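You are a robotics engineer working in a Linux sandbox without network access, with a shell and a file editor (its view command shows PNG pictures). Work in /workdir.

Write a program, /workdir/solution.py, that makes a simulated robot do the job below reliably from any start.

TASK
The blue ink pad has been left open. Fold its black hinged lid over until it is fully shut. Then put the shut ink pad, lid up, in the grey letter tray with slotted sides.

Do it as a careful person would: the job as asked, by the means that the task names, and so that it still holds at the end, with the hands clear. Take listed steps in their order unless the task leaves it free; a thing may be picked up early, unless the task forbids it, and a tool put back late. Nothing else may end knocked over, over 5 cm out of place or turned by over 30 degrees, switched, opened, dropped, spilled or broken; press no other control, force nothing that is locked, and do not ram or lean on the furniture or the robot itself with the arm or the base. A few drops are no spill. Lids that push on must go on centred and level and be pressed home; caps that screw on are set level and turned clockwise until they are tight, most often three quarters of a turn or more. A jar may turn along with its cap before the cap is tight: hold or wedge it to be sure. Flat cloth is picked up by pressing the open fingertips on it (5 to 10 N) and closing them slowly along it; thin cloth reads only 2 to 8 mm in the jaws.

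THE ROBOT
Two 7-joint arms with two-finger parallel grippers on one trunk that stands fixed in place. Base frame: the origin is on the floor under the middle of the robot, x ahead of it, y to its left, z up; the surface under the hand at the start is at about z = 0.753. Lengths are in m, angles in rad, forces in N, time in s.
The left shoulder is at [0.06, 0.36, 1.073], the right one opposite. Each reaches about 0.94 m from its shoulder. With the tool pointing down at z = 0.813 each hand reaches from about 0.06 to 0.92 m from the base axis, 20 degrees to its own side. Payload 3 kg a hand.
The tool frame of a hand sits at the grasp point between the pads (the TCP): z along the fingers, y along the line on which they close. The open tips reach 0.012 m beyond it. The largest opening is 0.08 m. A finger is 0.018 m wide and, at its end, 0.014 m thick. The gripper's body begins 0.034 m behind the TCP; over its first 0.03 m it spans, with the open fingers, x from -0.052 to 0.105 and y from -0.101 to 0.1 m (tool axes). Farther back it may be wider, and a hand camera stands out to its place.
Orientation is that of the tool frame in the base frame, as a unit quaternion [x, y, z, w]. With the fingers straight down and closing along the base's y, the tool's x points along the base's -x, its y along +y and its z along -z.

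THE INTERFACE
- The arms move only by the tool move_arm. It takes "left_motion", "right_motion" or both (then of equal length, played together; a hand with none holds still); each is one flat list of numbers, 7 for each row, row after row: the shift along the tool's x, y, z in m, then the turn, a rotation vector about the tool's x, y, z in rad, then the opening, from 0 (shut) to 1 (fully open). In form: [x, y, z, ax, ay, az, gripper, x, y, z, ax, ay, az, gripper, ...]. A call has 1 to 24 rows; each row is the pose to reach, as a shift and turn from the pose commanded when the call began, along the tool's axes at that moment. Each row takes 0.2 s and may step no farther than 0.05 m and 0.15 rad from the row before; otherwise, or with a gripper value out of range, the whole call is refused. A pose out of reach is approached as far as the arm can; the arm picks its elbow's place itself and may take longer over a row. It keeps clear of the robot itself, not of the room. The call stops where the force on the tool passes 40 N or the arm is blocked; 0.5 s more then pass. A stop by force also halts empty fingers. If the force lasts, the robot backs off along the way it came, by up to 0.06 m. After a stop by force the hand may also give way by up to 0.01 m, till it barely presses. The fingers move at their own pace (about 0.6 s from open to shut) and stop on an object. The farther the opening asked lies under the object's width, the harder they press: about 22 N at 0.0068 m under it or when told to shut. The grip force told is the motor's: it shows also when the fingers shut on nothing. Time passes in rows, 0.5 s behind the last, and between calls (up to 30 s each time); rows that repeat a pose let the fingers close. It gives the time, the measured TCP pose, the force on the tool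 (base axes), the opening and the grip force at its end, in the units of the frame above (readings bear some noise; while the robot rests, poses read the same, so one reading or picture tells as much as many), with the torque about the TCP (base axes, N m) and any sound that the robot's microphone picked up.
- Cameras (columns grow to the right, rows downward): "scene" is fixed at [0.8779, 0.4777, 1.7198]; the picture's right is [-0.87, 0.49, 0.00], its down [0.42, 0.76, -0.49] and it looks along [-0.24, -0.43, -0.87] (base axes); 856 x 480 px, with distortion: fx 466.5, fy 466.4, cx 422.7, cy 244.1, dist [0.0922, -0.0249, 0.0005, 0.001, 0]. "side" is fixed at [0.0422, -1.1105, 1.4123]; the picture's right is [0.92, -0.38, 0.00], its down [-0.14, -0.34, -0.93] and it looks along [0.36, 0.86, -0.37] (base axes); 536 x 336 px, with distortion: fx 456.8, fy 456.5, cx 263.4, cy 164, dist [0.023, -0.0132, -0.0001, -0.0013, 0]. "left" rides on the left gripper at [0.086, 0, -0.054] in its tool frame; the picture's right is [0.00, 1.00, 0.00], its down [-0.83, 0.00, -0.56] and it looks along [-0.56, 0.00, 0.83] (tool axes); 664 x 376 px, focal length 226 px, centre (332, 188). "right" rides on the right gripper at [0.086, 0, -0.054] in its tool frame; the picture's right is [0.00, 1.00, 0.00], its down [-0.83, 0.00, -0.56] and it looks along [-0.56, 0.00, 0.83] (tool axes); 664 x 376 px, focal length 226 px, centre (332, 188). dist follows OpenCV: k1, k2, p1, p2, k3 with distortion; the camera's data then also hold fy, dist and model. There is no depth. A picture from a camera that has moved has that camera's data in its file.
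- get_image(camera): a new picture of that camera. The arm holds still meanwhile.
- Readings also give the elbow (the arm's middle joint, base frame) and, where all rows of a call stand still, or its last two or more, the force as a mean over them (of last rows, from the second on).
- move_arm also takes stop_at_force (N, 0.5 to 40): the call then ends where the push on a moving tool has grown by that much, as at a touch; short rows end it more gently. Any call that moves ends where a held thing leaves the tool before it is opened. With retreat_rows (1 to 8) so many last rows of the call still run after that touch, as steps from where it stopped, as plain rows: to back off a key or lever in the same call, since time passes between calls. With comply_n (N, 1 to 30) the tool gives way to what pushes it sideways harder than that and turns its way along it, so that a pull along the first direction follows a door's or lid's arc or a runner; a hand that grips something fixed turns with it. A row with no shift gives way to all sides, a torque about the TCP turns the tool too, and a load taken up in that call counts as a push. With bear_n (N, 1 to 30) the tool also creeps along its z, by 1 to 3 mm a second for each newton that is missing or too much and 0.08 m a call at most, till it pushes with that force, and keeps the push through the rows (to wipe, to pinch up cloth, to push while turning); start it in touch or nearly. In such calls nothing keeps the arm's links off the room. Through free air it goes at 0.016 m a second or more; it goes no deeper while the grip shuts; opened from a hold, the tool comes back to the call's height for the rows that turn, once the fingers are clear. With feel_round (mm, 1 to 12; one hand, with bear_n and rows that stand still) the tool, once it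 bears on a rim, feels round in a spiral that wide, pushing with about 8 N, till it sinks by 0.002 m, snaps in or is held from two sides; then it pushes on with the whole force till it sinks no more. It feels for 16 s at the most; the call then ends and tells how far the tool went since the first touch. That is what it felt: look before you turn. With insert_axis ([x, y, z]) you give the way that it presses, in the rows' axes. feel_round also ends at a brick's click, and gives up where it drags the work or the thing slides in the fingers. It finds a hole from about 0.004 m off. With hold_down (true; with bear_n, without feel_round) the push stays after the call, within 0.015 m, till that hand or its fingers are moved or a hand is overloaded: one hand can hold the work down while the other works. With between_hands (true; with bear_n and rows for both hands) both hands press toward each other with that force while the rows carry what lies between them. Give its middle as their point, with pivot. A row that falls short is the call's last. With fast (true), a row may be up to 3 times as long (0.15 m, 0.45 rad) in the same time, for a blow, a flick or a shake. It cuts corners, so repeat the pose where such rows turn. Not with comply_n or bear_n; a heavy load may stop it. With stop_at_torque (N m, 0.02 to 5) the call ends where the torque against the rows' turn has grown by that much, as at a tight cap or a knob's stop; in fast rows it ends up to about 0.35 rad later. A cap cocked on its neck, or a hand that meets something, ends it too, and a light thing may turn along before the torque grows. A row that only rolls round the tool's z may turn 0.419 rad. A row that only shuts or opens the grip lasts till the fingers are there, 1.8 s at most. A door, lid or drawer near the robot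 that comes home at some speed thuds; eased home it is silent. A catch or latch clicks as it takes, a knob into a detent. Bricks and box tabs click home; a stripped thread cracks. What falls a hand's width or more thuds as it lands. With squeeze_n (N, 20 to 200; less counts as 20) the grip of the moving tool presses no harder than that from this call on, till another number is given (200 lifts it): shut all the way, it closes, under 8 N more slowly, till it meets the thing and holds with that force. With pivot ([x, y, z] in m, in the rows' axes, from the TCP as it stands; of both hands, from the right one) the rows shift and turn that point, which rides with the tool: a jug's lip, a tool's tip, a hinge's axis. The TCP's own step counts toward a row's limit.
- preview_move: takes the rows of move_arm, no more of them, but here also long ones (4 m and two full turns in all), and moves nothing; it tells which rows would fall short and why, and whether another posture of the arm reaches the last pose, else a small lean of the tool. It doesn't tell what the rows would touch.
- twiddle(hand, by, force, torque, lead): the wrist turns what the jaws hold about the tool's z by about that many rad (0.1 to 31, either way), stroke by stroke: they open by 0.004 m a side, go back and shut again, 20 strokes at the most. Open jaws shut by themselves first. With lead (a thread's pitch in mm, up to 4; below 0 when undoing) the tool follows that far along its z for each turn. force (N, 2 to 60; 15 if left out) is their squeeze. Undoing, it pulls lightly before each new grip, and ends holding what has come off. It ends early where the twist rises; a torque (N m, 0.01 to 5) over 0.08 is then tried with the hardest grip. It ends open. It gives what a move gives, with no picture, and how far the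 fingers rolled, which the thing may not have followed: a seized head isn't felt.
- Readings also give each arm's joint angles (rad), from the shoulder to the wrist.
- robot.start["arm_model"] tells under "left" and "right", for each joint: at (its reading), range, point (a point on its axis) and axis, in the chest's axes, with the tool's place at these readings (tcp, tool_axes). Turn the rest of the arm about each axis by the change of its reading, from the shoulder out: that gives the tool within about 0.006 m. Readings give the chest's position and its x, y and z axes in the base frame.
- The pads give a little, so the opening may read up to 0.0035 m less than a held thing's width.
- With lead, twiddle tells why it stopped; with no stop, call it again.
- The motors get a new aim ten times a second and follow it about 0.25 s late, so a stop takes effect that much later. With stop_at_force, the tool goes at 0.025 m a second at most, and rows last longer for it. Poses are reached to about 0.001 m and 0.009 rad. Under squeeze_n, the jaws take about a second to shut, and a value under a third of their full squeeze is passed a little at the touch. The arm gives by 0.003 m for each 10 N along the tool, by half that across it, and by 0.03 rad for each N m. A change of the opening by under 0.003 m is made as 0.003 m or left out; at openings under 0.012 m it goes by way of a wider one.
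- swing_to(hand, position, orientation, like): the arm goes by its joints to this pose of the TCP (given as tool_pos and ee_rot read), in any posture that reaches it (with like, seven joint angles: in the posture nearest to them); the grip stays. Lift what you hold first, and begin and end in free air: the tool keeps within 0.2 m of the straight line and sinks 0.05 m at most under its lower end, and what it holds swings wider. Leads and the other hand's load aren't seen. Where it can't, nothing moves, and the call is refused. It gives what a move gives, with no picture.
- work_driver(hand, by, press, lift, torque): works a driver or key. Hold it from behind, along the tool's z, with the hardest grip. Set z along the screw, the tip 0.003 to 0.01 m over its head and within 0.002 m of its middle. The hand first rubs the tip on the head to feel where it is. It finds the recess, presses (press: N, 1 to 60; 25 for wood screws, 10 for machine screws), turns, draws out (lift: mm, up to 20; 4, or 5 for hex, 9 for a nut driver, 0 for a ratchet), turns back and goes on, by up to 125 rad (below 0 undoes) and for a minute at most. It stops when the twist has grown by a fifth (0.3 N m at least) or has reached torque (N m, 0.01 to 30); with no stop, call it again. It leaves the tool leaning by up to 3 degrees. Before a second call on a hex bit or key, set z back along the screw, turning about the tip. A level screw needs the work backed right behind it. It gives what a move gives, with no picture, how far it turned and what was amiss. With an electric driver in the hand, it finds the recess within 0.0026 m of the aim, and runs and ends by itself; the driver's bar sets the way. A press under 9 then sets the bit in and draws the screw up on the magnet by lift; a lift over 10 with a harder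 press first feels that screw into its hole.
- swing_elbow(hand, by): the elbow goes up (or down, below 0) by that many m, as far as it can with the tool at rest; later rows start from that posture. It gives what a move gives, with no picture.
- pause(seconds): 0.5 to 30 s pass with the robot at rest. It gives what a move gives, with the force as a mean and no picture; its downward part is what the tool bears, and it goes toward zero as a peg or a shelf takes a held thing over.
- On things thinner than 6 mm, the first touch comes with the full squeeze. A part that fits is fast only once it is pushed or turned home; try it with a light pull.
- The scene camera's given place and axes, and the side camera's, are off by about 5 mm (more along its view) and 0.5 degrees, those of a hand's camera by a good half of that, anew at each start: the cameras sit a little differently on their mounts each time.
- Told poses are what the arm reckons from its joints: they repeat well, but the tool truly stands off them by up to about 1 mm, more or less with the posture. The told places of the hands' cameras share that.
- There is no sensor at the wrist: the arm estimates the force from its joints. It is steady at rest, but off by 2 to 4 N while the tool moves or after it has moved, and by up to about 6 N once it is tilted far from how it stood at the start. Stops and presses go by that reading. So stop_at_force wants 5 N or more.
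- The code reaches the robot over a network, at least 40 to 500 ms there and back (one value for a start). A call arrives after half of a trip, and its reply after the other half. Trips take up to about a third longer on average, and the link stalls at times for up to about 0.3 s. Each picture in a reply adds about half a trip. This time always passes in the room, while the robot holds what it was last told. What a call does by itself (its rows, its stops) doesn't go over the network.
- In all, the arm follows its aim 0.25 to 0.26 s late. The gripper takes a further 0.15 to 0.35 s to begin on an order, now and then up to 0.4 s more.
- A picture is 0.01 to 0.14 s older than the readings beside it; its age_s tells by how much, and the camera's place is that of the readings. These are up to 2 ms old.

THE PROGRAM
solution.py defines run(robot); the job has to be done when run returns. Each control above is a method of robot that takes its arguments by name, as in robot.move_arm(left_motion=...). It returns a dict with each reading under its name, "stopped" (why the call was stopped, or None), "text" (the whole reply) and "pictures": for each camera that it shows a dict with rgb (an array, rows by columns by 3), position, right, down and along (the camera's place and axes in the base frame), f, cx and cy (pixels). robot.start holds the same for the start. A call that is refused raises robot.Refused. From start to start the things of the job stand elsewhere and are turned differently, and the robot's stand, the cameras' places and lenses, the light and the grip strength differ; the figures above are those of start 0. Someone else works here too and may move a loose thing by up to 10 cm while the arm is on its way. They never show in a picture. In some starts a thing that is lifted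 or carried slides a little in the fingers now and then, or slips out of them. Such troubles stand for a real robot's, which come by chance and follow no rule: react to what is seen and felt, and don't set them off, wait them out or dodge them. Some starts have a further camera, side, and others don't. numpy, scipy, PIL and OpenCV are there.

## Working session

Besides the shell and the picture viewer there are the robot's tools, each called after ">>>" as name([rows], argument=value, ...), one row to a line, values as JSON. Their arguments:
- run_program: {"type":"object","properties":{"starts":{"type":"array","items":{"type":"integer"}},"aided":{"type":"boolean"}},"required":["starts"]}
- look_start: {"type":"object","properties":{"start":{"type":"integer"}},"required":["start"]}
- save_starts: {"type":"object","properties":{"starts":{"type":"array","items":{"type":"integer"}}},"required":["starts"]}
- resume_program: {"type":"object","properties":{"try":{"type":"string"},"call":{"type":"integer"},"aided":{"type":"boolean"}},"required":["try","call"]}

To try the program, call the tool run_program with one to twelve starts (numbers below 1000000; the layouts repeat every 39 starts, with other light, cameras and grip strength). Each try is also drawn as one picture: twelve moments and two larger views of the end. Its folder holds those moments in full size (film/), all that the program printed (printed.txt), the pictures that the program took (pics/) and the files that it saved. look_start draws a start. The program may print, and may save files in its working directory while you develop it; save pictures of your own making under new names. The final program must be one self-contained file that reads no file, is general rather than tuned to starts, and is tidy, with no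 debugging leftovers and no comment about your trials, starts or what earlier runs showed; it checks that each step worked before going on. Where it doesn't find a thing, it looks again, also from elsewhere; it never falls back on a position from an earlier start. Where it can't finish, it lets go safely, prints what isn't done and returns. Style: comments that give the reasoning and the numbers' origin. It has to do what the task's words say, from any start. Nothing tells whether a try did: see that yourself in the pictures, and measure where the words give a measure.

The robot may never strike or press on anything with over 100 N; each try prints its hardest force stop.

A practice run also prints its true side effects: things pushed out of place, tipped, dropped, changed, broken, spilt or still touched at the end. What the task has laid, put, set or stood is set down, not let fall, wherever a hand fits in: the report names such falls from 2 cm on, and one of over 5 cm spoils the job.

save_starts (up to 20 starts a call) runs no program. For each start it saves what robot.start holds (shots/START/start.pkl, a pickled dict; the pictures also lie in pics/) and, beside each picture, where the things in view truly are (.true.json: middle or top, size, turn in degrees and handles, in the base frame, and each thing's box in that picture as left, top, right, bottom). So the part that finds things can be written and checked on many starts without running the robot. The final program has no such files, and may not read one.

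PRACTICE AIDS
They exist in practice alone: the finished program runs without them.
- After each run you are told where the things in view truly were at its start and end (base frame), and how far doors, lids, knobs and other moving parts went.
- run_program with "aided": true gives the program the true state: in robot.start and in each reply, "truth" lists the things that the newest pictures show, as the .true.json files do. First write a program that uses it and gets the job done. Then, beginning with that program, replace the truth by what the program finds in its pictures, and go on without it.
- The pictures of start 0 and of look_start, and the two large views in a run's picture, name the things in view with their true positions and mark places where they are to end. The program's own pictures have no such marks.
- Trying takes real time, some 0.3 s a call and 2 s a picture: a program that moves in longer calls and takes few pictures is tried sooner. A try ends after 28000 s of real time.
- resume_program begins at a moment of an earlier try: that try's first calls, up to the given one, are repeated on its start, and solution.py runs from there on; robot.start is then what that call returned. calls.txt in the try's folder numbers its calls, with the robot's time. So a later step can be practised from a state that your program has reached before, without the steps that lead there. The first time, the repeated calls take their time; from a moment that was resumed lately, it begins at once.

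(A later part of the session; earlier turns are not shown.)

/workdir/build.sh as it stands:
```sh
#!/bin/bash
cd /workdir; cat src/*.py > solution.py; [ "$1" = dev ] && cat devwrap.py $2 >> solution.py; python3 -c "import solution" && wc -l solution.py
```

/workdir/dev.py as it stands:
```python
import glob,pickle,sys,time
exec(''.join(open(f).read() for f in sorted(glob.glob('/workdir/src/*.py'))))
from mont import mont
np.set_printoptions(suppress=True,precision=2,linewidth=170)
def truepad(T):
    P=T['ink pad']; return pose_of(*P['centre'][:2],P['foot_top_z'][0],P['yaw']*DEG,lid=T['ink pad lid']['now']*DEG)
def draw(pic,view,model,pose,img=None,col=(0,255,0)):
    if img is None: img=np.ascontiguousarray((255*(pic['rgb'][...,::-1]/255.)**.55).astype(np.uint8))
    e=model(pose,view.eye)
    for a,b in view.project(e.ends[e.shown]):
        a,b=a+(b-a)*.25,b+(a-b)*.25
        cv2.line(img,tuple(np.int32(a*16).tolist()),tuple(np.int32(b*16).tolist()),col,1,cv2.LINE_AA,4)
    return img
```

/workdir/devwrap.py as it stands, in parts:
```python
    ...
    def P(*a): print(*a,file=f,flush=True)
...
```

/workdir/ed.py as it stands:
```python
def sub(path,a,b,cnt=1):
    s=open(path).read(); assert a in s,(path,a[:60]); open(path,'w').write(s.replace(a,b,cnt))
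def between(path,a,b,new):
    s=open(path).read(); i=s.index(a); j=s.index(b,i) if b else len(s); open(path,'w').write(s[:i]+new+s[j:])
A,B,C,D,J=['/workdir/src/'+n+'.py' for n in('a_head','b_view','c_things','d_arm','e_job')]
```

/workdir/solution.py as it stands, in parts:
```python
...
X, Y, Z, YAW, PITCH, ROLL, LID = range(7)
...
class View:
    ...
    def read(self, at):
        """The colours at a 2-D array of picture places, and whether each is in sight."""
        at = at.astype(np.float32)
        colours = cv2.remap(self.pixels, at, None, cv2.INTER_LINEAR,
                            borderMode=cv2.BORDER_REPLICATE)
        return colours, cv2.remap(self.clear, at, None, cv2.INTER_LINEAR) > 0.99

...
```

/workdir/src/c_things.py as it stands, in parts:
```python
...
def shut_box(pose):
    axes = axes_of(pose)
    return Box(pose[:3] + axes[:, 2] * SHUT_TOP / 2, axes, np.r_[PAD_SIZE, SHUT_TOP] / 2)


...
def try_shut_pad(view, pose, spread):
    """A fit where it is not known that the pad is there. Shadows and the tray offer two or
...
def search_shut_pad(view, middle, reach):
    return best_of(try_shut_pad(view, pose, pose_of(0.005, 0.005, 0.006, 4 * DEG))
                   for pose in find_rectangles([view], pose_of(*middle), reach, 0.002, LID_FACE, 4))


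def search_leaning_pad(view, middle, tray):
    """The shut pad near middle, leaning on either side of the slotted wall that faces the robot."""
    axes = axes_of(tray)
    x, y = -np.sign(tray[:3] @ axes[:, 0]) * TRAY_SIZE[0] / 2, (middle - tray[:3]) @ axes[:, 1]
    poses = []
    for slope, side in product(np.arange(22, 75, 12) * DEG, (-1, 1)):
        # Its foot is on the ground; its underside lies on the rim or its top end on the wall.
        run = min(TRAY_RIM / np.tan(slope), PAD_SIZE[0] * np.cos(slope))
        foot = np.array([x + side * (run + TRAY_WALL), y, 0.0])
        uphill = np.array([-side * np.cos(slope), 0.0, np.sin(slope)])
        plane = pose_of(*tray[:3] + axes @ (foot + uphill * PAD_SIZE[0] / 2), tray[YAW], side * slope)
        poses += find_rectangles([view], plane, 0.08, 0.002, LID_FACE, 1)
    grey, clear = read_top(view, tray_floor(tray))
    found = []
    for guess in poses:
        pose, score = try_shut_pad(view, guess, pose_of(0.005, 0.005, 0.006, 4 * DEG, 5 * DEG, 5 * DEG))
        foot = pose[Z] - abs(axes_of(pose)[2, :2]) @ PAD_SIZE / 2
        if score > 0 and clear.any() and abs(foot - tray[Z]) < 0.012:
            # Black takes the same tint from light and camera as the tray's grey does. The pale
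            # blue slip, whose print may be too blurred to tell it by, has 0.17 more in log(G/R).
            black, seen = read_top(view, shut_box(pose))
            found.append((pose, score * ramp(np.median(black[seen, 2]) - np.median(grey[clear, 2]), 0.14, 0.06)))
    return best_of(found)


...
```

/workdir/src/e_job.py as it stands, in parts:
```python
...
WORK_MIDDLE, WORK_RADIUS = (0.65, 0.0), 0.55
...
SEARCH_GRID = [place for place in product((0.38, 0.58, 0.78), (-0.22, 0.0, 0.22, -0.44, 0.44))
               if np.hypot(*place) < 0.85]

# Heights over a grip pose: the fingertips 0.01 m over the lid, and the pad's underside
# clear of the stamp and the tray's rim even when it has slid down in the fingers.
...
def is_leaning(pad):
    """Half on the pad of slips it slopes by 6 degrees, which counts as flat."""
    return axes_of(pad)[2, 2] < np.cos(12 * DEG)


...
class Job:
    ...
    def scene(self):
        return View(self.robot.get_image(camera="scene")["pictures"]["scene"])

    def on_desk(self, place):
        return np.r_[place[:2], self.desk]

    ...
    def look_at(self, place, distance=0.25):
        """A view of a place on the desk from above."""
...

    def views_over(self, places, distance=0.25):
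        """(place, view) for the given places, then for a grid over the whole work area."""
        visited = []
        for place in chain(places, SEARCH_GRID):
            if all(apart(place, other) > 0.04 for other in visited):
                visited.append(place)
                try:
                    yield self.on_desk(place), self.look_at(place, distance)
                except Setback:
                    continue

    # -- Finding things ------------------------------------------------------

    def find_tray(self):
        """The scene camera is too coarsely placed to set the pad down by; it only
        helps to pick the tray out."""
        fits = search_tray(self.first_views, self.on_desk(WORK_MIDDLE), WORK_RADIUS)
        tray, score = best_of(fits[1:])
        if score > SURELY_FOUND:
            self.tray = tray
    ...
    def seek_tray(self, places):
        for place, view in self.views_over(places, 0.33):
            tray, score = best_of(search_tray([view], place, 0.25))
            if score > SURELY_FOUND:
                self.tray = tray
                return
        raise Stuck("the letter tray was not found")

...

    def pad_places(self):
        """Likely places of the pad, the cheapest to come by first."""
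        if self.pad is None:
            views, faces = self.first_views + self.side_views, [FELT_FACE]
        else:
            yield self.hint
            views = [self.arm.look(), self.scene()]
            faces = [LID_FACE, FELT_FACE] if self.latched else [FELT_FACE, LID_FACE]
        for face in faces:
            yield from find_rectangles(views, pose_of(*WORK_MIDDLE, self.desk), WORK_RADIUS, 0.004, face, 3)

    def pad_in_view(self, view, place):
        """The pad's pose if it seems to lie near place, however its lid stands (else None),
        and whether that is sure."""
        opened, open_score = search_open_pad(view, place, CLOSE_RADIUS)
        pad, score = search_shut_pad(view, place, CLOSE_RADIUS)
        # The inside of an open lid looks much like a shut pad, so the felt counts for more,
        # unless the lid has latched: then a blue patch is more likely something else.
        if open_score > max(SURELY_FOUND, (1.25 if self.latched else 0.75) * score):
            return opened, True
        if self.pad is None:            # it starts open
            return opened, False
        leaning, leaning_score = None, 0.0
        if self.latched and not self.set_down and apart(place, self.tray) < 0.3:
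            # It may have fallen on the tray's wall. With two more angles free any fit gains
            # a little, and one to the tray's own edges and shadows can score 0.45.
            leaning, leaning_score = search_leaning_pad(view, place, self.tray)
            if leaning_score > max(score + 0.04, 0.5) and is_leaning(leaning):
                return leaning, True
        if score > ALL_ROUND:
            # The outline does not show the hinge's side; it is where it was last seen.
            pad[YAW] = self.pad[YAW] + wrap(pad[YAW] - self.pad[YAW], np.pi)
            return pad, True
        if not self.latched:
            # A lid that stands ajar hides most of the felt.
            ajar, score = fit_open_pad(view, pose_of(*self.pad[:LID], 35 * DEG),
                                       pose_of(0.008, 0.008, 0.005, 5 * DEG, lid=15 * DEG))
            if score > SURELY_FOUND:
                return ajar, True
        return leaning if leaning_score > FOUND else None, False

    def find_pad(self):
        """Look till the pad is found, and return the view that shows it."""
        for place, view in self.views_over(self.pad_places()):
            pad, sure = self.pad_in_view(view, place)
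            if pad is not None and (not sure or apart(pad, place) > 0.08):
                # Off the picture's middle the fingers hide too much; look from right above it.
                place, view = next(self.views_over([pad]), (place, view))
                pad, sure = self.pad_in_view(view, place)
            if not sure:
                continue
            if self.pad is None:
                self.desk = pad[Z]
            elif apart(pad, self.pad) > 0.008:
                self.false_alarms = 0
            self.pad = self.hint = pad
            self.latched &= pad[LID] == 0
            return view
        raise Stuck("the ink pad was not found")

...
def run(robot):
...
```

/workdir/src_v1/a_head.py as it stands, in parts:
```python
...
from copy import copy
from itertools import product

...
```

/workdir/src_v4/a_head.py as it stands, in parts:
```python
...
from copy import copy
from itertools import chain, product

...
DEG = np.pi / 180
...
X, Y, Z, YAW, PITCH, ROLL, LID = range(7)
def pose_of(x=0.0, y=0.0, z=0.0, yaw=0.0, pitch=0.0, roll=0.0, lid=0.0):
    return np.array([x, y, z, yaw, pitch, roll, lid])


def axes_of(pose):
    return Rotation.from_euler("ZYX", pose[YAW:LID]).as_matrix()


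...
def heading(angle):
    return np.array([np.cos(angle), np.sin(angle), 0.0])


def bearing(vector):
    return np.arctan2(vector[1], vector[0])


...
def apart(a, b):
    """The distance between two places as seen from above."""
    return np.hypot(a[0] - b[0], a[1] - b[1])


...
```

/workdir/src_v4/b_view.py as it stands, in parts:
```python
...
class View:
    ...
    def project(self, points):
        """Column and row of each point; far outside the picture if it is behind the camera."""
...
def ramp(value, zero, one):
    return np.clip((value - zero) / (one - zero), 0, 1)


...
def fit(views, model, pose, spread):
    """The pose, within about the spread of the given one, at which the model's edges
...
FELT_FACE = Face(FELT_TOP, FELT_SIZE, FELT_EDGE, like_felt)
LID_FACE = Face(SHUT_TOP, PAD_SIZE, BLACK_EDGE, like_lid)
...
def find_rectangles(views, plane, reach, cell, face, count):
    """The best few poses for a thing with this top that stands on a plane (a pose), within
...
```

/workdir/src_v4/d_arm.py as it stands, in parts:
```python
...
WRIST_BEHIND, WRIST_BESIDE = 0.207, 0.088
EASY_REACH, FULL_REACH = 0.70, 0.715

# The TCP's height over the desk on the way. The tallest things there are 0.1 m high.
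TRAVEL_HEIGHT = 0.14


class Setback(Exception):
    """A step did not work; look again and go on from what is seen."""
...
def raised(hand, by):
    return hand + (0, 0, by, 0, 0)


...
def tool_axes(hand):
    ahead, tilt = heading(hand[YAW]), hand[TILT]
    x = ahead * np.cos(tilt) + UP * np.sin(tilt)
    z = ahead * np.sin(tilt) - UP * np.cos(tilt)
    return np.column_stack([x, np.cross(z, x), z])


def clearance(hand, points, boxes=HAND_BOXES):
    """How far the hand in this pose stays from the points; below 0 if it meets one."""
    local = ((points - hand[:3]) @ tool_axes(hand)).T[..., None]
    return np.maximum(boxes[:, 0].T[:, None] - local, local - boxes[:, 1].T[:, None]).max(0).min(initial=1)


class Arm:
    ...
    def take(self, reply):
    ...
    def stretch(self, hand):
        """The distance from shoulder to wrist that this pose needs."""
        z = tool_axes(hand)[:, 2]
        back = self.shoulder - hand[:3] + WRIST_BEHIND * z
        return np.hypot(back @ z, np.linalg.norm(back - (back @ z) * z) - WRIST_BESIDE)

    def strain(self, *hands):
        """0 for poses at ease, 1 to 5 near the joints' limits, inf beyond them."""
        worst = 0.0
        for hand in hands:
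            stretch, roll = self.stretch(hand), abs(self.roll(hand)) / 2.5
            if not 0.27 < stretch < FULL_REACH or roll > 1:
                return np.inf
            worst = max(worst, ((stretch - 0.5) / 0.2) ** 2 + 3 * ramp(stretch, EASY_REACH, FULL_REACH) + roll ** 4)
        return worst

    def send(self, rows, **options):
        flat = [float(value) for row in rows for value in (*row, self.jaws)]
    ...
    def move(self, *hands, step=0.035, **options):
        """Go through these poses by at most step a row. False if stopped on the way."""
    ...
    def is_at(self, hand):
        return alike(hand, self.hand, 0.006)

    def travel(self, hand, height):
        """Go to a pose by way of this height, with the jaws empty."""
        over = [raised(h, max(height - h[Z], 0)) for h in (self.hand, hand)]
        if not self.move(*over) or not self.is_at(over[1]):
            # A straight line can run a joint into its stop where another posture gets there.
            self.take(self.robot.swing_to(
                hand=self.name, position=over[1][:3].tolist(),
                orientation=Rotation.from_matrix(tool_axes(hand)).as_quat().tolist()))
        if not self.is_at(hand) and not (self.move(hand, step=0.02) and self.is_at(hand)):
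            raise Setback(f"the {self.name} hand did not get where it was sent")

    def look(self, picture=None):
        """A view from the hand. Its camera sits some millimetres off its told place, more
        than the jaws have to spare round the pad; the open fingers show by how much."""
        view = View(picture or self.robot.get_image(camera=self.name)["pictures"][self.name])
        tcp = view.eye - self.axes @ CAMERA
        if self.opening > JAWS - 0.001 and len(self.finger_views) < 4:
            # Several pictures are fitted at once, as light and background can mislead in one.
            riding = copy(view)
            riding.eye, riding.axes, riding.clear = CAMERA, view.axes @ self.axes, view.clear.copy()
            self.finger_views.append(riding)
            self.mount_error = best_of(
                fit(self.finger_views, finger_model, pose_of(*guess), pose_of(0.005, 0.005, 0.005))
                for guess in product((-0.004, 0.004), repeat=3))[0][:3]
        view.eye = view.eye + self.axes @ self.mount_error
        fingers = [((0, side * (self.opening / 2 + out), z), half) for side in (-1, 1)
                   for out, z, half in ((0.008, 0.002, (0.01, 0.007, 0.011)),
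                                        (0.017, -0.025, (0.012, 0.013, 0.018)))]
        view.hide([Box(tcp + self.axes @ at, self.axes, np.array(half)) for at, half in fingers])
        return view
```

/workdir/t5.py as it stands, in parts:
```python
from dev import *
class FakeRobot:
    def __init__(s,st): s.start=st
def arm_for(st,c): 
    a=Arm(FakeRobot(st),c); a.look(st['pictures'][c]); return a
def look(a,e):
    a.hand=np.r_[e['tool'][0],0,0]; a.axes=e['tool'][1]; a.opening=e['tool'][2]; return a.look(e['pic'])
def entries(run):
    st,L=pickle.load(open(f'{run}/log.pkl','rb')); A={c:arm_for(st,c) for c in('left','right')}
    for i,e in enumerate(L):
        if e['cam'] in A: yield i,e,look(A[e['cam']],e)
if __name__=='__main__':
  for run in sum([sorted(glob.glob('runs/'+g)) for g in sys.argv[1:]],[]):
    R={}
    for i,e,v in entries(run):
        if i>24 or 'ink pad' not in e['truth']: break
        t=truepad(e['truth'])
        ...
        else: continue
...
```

View /workdir/v/a.png

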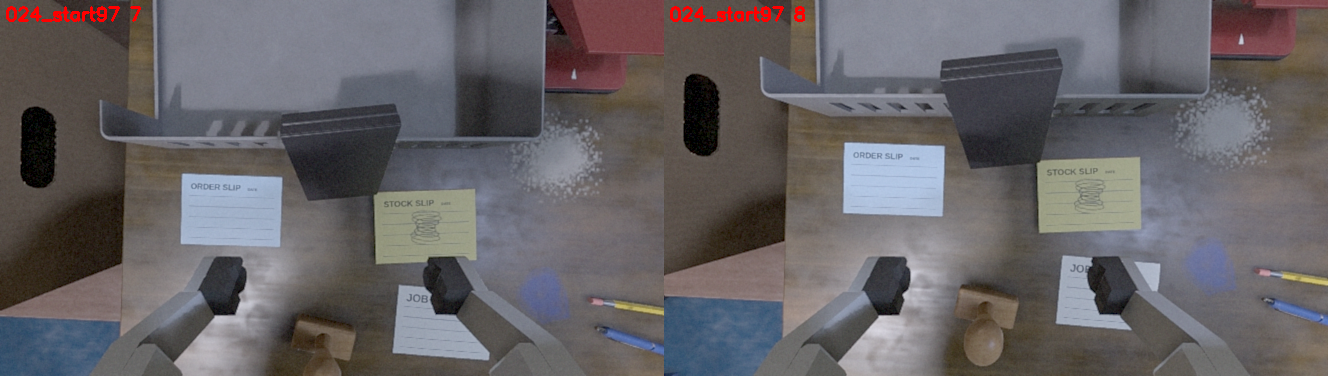

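```bash
cd /workdir && python3 - <<'E'
from ed import *
sub(D,'''EASY_REACH, FULL_REACH = 0.70, 0.715
''','''EASY_REACH, FULL_REACH = 0.70, 0.715

# The robot halts a hand or wrist about 0.21 m from the column under the other shoulder.
COLUMN_BERTH = 0.235
''')
sub(D,'''            if not 0.27 < stretch < FULL_REACH or roll > 1:
                return np.inf
''','''            if not 0.27 < stretch < FULL_REACH or roll > 1:
                return np.inf
            wrist = hand[:3] - WRIST_BEHIND * tool_axes(hand)[:, 2]
            if min(apart(point, self.shoulder * (1, -1, 1)) for point in (hand, wrist)) < COLUMN_BERTH:
                return np.inf
''')
between(D,'    def travel(self','    def look(self','''    def travel(self, hand, height):
        """Go to a pose by way of this height, with the jaws empty, and down from there by feel."""
        over = [raised(h, max(height - h[Z], 0)) for h in (self.hand, hand)]
        if not self.move(*over) or not self.is_at(over[1]):
            # A straight line can run a joint into its stop where another posture gets there.
            try:
                self.take(self.robot.swing_to(
                    hand=self.name, position=over[1][:3].tolist(),
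                    orientation=Rotation.from_matrix(tool_axes(hand)).as_quat().tolist()))
            except self.robot.Refused as refusal:
                raise Setback(f"the {self.name} hand finds no way to where it was sent") from refusal
        if self.is_at(over[1]) and not self.is_at(hand):
            self.move(hand, step=0.005, stop_at_force=12)
        if not self.is_at(hand):
            raise Setback(f"the {self.name} hand did not get where it was sent")

''')
between(J,'    def views_over(self','    # -- Finding things','''    def views_over(self, places, distance=0.25):
        """(place, view) for each of the places that a hand gets to and has not just seen."""
        visited = []
        for place in places:
            if all(apart(place, other) > 0.04 for other in visited):
                visited.append(place)
                try:
                    yield self.on_desk(place), self.look_at(place, distance)
                except Setback:
                    continue

''')
sub(J,'self.views_over(places, 0.33)','self.views_over(places + SEARCH_GRID, 0.33)')
between(J,'    def pad_places(self','    def pad_in_view','''    def pad_places(self):
        """Places to look for the pad, the likeliest first."""
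        if self.pad is None:
            yield from find_rectangles(self.first_views + self.side_views, pose_of(*WORK_MIDDLE, self.desk),
                                       WORK_RADIUS, 0.004, FELT_FACE, 3)
            yield from SEARCH_GRID
            return
        # It cannot have got far, and farther off there are dark gaps that look like it.
        hint = self.on_desk(self.hint)
        yield hint
        views = [self.arm.look(), self.scene()]
        for face in (LID_FACE, FELT_FACE) if self.latched else (FELT_FACE, LID_FACE):
            yield from find_rectangles(views, pose_of(*hint), STRAY, 0.004, face, 3)
        # Glare, shadows and the tray's walls hide other edges of it from each side.
        for radius, angle in product((0.06, 0.12), np.arange(5) * 72 * DEG):
            yield hint + radius * heading(bearing(-hint) + angle)

''')
sub(J,'''# Heights over a grip pose''','''# Someone may move the pad by 0.1 m, and after a slip it may bounce a little more than that.
STRAY = 0.22

# Heights over a grip pose''')
sub(J,'''            if not sure:
                continue
            if self.pad is None:
                self.desk = pad[Z]
''','''            if not sure:
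                continue
            if self.pad is None:
                self.desk = pad[Z]
            elif apart(pad, self.hint) > STRAY:
                continue
''')
sub(A,'from itertools import chain, product','from itertools import product')
E
grep -n chain src/*.py; cat > t35.py <<'E'
from t5 import *
from multiprocessing import Pool
def job(run):
    o=[]
    try: E=list(entries(run))
    except Exception: return []
    for i,e,v in E:
        if 'find_pad' not in e['by'] or 'ink pad' not in e['truth'] or 'pad_places' in e['by'] or i>20: continue
        T=e['truth']; p=T['ink pad']; tr=T['letter tray']; tt=pose_of(*tr['top'][:2],tr['top'][2]-.004,tr['yaw']*DEG); c=np.array(p['centre'])
        at=v.project(c)
        if apart(c,tt)>.25 or not(150<at[0]<500 and 40<at[1]<260): continue
        q,s=search_leaning_pad(v,np.r_[c[:2]+.01,tt[2]],tt)
        if p['tilt']>12: o.append(('L',run[5:],i,p['tilt'],'%.2f'%s+('' if q is not None and apart(shut_box(q).middle,c)<.008 and abs(np.arccos(axes_of(q)[2,2])/DEG-p['tilt'])<7 else 'X')))
        elif q is not None and is_leaning(q): o.append(('F',run[5:],i,s,search_shut_pad(v,np.r_[c[:2],tt[2]],.16)[1]))
    return o
if __name__=='__main__':
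    cv2.setNumThreads(1)
    with Pool(2) as P: O=sum(P.map(job,sorted(glob.glob('runs/01[4-7]*')+glob.glob('runs/02[1-4]*')),1),[])
    print(' '.join('%d:%s'%o[3:] for o in O if o[0]=='L')); print([(o[1],o[2],'%.2f %.2f'%o[3:]) for o in O if o[0]=='F' and o[3]>max(o[4],.42)])
E
./build.sh; time python3 -W ignore t35.py
python3 - <<'E'
from ed import *
sub(C,'''        pose, score = try_shut_pad(view, guess, pose_of(0.005, 0.005, 0.006, 4 * DEG, 5 * DEG, 5 * DEG))
''','''        # On a steep pad yaw and roll nearly cancel, so it takes more of both to turn it in its plane.
        turn = 4 * DEG / max(np.cos(guess[PITCH]), 0.4)
        spread = pose_of(0.005, 0.005, 0.006, turn, 5 * DEG, turn)
        pose, score = try_shut_pad(view, fit([view], shut_model, guess, spread)[0], spread / 2)
''')
E
./build.sh; time python3 -W ignore t35.py
```

```text
1431 solution.py
39:0.56 39:0.49 90:0.09X 180:0.06X 180:0.45X 180:0.42X 180:0.32X 180:0.60X 180:0.28X 180:0.05X 35:0.72 41:0.69 90:0.22X 90:0.00X 90:0.45X 65:0.66 65:0.66 65:0.13X 65:0.66
[('016_start27', 19, '0.51 0.49'), ('017_start42', 13, '0.51 0.50'), ('024_start103', 9, '0.52 0.51'), ('024_start93', 7, '0.59 0.56')]
1434 solution.py
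39:0.55 39:0.47 90:0.08X 180:0.06X 180:0.43X 180:0.42X 180:0.31X 180:0.60X 180:0.15X 180:0.61X 35:0.72 41:0.69 90:0.22X 90:0.00X 90:0.27X 65:0.70 65:0.69 65:0.11X 65:0.69
[('016_start27', 19, '0.53 0.49'), ('017_start42', 13, '0.52 0.50'), ('024_start103', 9, '0.52 0.51'), ('024_start93', 7, '0.59 0.56')]
real	1m37.570s
user	2m54.677s
sys	0m10.884s

real	1m40.202s
user	2m59.851s
sys	0m11.053s
```

```bash
cd /workdir && cat > t36.py <<'E'
from t5 import *
E={i:(e,v) for i,e,v in entries('runs/024_start97')}; rng=np.random.default_rng(0)
for i in (7,8,14):
    e,v=E[i]; tr=e['truth']['letter tray']; o=[]
    for k in range(6):
        tt=pose_of(*tr['top'][:2],tr['top'][2]-.004,tr['yaw']*DEG)+pose_of(*rng.normal(size=3)*.002)
        o.append(search_leaning_pad(v,np.r_[np.array([.8,.125])+rng.normal(size=2)*.015,tt[2]],tt)[1])
    print(i,np.round(o,2))
E
python3 -W ignore t36.py; cp src/c_things.py /tmp/c_new.py; python3 - <<'E'
from ed import *
between(C,'        # On a steep pad yaw','        foot = pose[Z]','''        pose, score = try_shut_pad(view, guess, pose_of(0.005, 0.005, 0.006, 4 * DEG, 5 * DEG, 5 * DEG))
''')
E
./build.sh; python3 -W ignore t36.py; grep -l ' t180 ' runs/*/out.txt
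```

```text
7 [0.7  0.   0.67 0.7  0.7  0.7 ]
8 [0.69 0.69 0.69 0.68 0.69 0.69]
14 [0.   0.   0.69 0.   0.66 0.69]
1431 solution.py
7 [0.69 0.   0.   0.7  0.67 0.69]
8 [0.66 0.68 0.66 0.68 0.68 0.66]
14 [0.   0.21 0.67 0.61 0.65 0.68]
runs/016_start26/out.txt
```

```bash
cd /workdir && rm -rf src_v5 && cp -r src src_v5 && ./build.sh dev
```

```text
1481 solution.py
```

>>> run_program(starts=[119], aided=true)

```text
start 119: the program ran to its end; ended at 118 s after 52 calls; force stops 0; side effects: none; picture: runs/025_start119/film.png
truly, at the start (base frame, m): ink pad lid middle [0.455, -0.117, 0.792], turned to 125.2 degrees (shut 0.0, open 178.0); ink pad middle [0.394, -0.097, 0.763], turned -109.0 degrees; letter tray top [0.855, 0.123, 0.76], turned -175.0 degrees; rubber stamp middle [0.536, 0.098, 0.795], turned -98.0 degrees; loose order slip middle [0.657, 0.207, 0.756], its own corners [[0.618, 0.258, 0.756], [0.623, 0.153, 0.756], [0.697, 0.156, 0.756], [0.692, 0.261, 0.756]], 100% lying open; eraser middle [0.655, -0.323, 0.762], turned -158.0 degrees; slip pad middle [0.659, 0.002, 0.76], turned -83.0 degrees; pencil middle [0.588, -0.271, 0.76], turned -94.0 degrees; white tub middle [0.645, -0.484, 0.806], turned -174.0 degrees; pen middle [0.548, -0.262, 0.761], turned -103.0 degrees; paper scrap middle [0.516, -0.363, 0.759], turned -178.0 degrees; loose job slip middle [0.555, -0.031, 0.756], its own corners [[0.518, 0.021, 0.756], [0.518, -0.084, 0.756], [0.592, -0.084, 0.756], [0.592, 0.021, 0.756]], 100% lying open; paper scrap middle [0.736, -0.356, 0.757], turned -138.0 degrees; letter tray middle [0.855, 0.123, 0.788], turned -175.0 degrees; marker pen middle [0.814, -0.293, 0.765], turned -163.0 degrees; hand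 brush middle [0.685, -0.621, 0.774], turned -178.0 degrees
truly, at the end (base frame, m): ink pad lid middle [0.859, 0.123, 0.776], turned to -0.0 degrees (shut 0.0, open 178.0); ink pad middle [0.859, 0.123, 0.767], turned -175.0 degrees; letter tray top [0.855, 0.123, 0.76], turned -175.0 degrees; letter tray middle [0.855, 0.123, 0.788], turned -175.0 degrees; loose order slip middle [0.657, 0.207, 0.756], its own corners [[0.618, 0.258, 0.756], [0.623, 0.153, 0.756], [0.697, 0.156, 0.756], [0.692, 0.261, 0.756]], 100% lying open; slip pad middle [0.659, 0.002, 0.76], turned -83.0 degrees; rubber stamp middle [0.536, 0.098, 0.795], turned -98.0 degrees; punch lever middle [0.859, -0.132, 0.811], turned to -0.0 degrees (shut 0.0, open 17.0); punch pins middle [0.87, -0.131, 0.789], slid to -0.0 (shut 0.0, open 0.009); loose job slip middle [0.555, -0.031, 0.756], its own corners [[0.518, 0.021, 0.756], [0.518, -0.084, 0.756], [0.592, -0.084, 0.756], [0.592, 0.021, 0.756]], 100% lying open; hole punch middle [0.861, -0.132, 0.776], turned -86.0 degrees; glue stick middle [0.967, -0.228, 0.804], turned -178.0 degrees; marker pen middle [0.814, -0.293, 0.765], turned -163.0 degrees; pencil middle [0.588, -0.271, 0.76], turned -94.0 degrees
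truly, parts that move: ink pad lid turns from 0 (shut) to 178 (open) degrees: 125.2 at the start, -0 to 125.2 on the way, -0 at the end; punch lever turns from 0 (shut) to 17 (open) degrees: -0 at the start, -0 to -0 on the way, -0 at the end; punch pins slides from 0 (shut) to 9 (open) mm: -0 at the start, -0 to -0 on the way, -0 at the end
Looking again: the ink pad slipped out of the fingers.
Looking again: the ink pad slipped out of the fingers.
Done: the ink pad is shut and set down in the letter tray.
```

```bash
cd /workdir && python3 - <<'E'
from ed import *
between(J,'    def pad_places(self','    def pad_in_view','''    def pad_places(self):
        """Places to look for the pad, the likeliest first."""
        if self.pad is None:
            yield from find_rectangles(self.first_views + self.side_views, pose_of(*WORK_MIDDLE, self.desk),
                                       WORK_RADIUS, 0.004, FELT_FACE, 3)
        else:
            hint = self.on_desk(self.hint)
            yield hint
            views = [self.arm.look(), self.scene()]
            for face in (LID_FACE, FELT_FACE) if self.latched else (FELT_FACE, LID_FACE):
                yield from find_rectangles(views, pose_of(*hint), STRAY, 0.004, face, 3)
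            # Glare, shadows and the tray's walls hide other edges of it from each side.
            for radius, angle in product((0.06, 0.12), np.arange(5) * 72 * DEG):
                yield hint + radius * heading(bearing(-hint) + angle)
        if not self.latched:
            yield from SEARCH_GRID

''')
sub(J,'''            if not sure:
                continue
            if self.pad is None:
                self.desk = pad[Z]
            elif apart(pad, self.hint) > STRAY:
                continue
''','''            # A dark rectangle farther off than the pad can have got is something else.
            if not sure or (pad[LID] == 0 and apart(pad, self.hint) > STRAY):
                continue
            if self.pad is None:
                self.desk = pad[Z]
''')
E
./build.sh; python3 -m pyflakes solution.py; awk 'length>112{print NR": "length": "$0}' solution.py; python3 - <<'E'
import ast,re
s=open('/workdir/solution.py').read(); t=ast.parse(s)
names={n.name for n in ast.walk(t) if isinstance(n,(ast.FunctionDef,ast.ClassDef))}|{n.id for n in ast.walk(t) if isinstance(n,ast.Name) and isinstance(n.ctx,ast.Store)}|{n.attr for n in ast.walk(t) if isinstance(n,ast.Attribute) and isinstance(n.ctx,ast.Store)}
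loads={n.id for n in ast.walk(t) if isinstance(n,ast.Name) and isinstance(n.ctx,ast.Load)}|{n.attr for n in ast.walk(t) if isinstance(n,ast.Attribute) and isinstance(n.ctx,ast.Load)}
print('unused',names-loads)
import builtins
args={a.arg for n in ast.walk(t) if isinstance(n,ast.arguments) for a in n.args+n.kwonlyargs+[x for x in(n.vararg,n.kwarg) if x]}
print('undefined',{n.id for n in ast.walk(t) if isinstance(n,ast.Name)}-names-args-set(dir(builtins)))
E
grep -n -i -E 'trial|start [0-9]|earlier|debug|truth|open\(' solution.py
```

```text
1430 solution.py
220: 117:     return ramp(abs(cool - 0.2), 0.42, 0.24) * ramp(abs(tint - 0.1), 0.2, 0.1) * ramp(abs(c[..., 0] - 0.2), 1.6, 0.9)
515: 113:             found.append((pose, score * ramp(np.median(black[seen, 2]) - np.median(grey[clear, 2]), 0.14, 0.06)))
691: 116:             worst = max(worst, ((stretch - 0.5) / 0.2) ** 2 + 3 * ramp(stretch, EASY_REACH, FULL_REACH) + roll ** 4)
902: 113:         return np.concatenate([np.zeros((0, 3))] + [points(pose) for pose, points in things if pose is not None])
1190: 113:                         spots.append((hand, 1 + new + np.sqrt(ramp(room, 0, 0.03)) - 0.1 * strain - 30 * y ** 2))
1207: 113:             if cluttered > 0.5 or taker.stretch(taken) > EASY_REACH - 0.03 or clearance(taken, obstacles) < 0.03:
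unused {'_', 'X', '__init__'}
undefined {'copy', 'np', 'trouble', 'ndimage', 'refusal', 'cv2', 'Rotation', 'reason', 'namedtuple', 'product'}
270:            # Peaks are widened to the spacing of the trial poses, so none is missed.
273:            trials = best + width * draws
274:            at = np.clip((trials @ moves.T - SEARCH[0]) / 0.5, 0, len(SEARCH) - 1.001)
277:            pick = np.argmax(scores - 0.003 * (trials ** 2).sum(1))
278:            best, score = trials[pick], scores[pick]
python3.13: No module named pyflakes
```

```bash
cd /workdir && python3 - <<'E'
from ed import *
sub(B,'''    return ramp(abs(cool - 0.2), 0.42, 0.24) * ramp(abs(tint - 0.1), 0.2, 0.1) * ramp(abs(c[..., 0] - 0.2), 1.6, 0.9)
''','''    return (ramp(abs(cool - 0.2), 0.42, 0.24) * ramp(abs(tint - 0.1), 0.2, 0.1)
            * ramp(abs(c[..., 0] - 0.2), 1.6, 0.9))
''')
s=open(B).read().replace('trial poses','candidate poses').replace('trials','candidates'); open(B,'w').write(s)
sub(C,'''            found.append((pose, score * ramp(np.median(black[seen, 2]) - np.median(grey[clear, 2]), 0.14, 0.06)))
''','''            tint = np.median(black[seen, 2]) - np.median(grey[clear, 2])
            found.append((pose, score * ramp(tint, 0.14, 0.06)))
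''')
sub(D,'''            worst = max(worst, ((stretch - 0.5) / 0.2) ** 2 + 3 * ramp(stretch, EASY_REACH, FULL_REACH) + roll ** 4)
''','''            elbow = ((stretch - 0.5) / 0.2) ** 2 + 3 * ramp(stretch, EASY_REACH, FULL_REACH)
            worst = max(worst, elbow + roll ** 4)
''')
sub(J,'''        return np.concatenate([np.zeros((0, 3))] + [points(pose) for pose, points in things if pose is not None])
''','''        known = [points(pose) for pose, points in things if pose is not None]
        return np.concatenate([np.zeros((0, 3)), *known])
''')
sub(J,'''                        spots.append((hand, 1 + new + np.sqrt(ramp(room, 0, 0.03)) - 0.1 * strain - 30 * y ** 2))
''','''                        ease = 1 + new + np.sqrt(ramp(room, 0, 0.03)) - 0.1 * strain - 30 * y ** 2
                        spots.append((hand, ease))
''')
sub(J,'''            if cluttered > 0.5 or taker.stretch(taken) > EASY_REACH - 0.03 or clearance(taken, obstacles) < 0.03:
''','''            if (cluttered > 0.5 or taker.stretch(taken) > EASY_REACH - 0.03
                    or clearance(taken, obstacles) < 0.03):
''')
E
rm -rf src_v5; cp -r src src_v5; ./build.sh dev
```

```text
1486 solution.py
```

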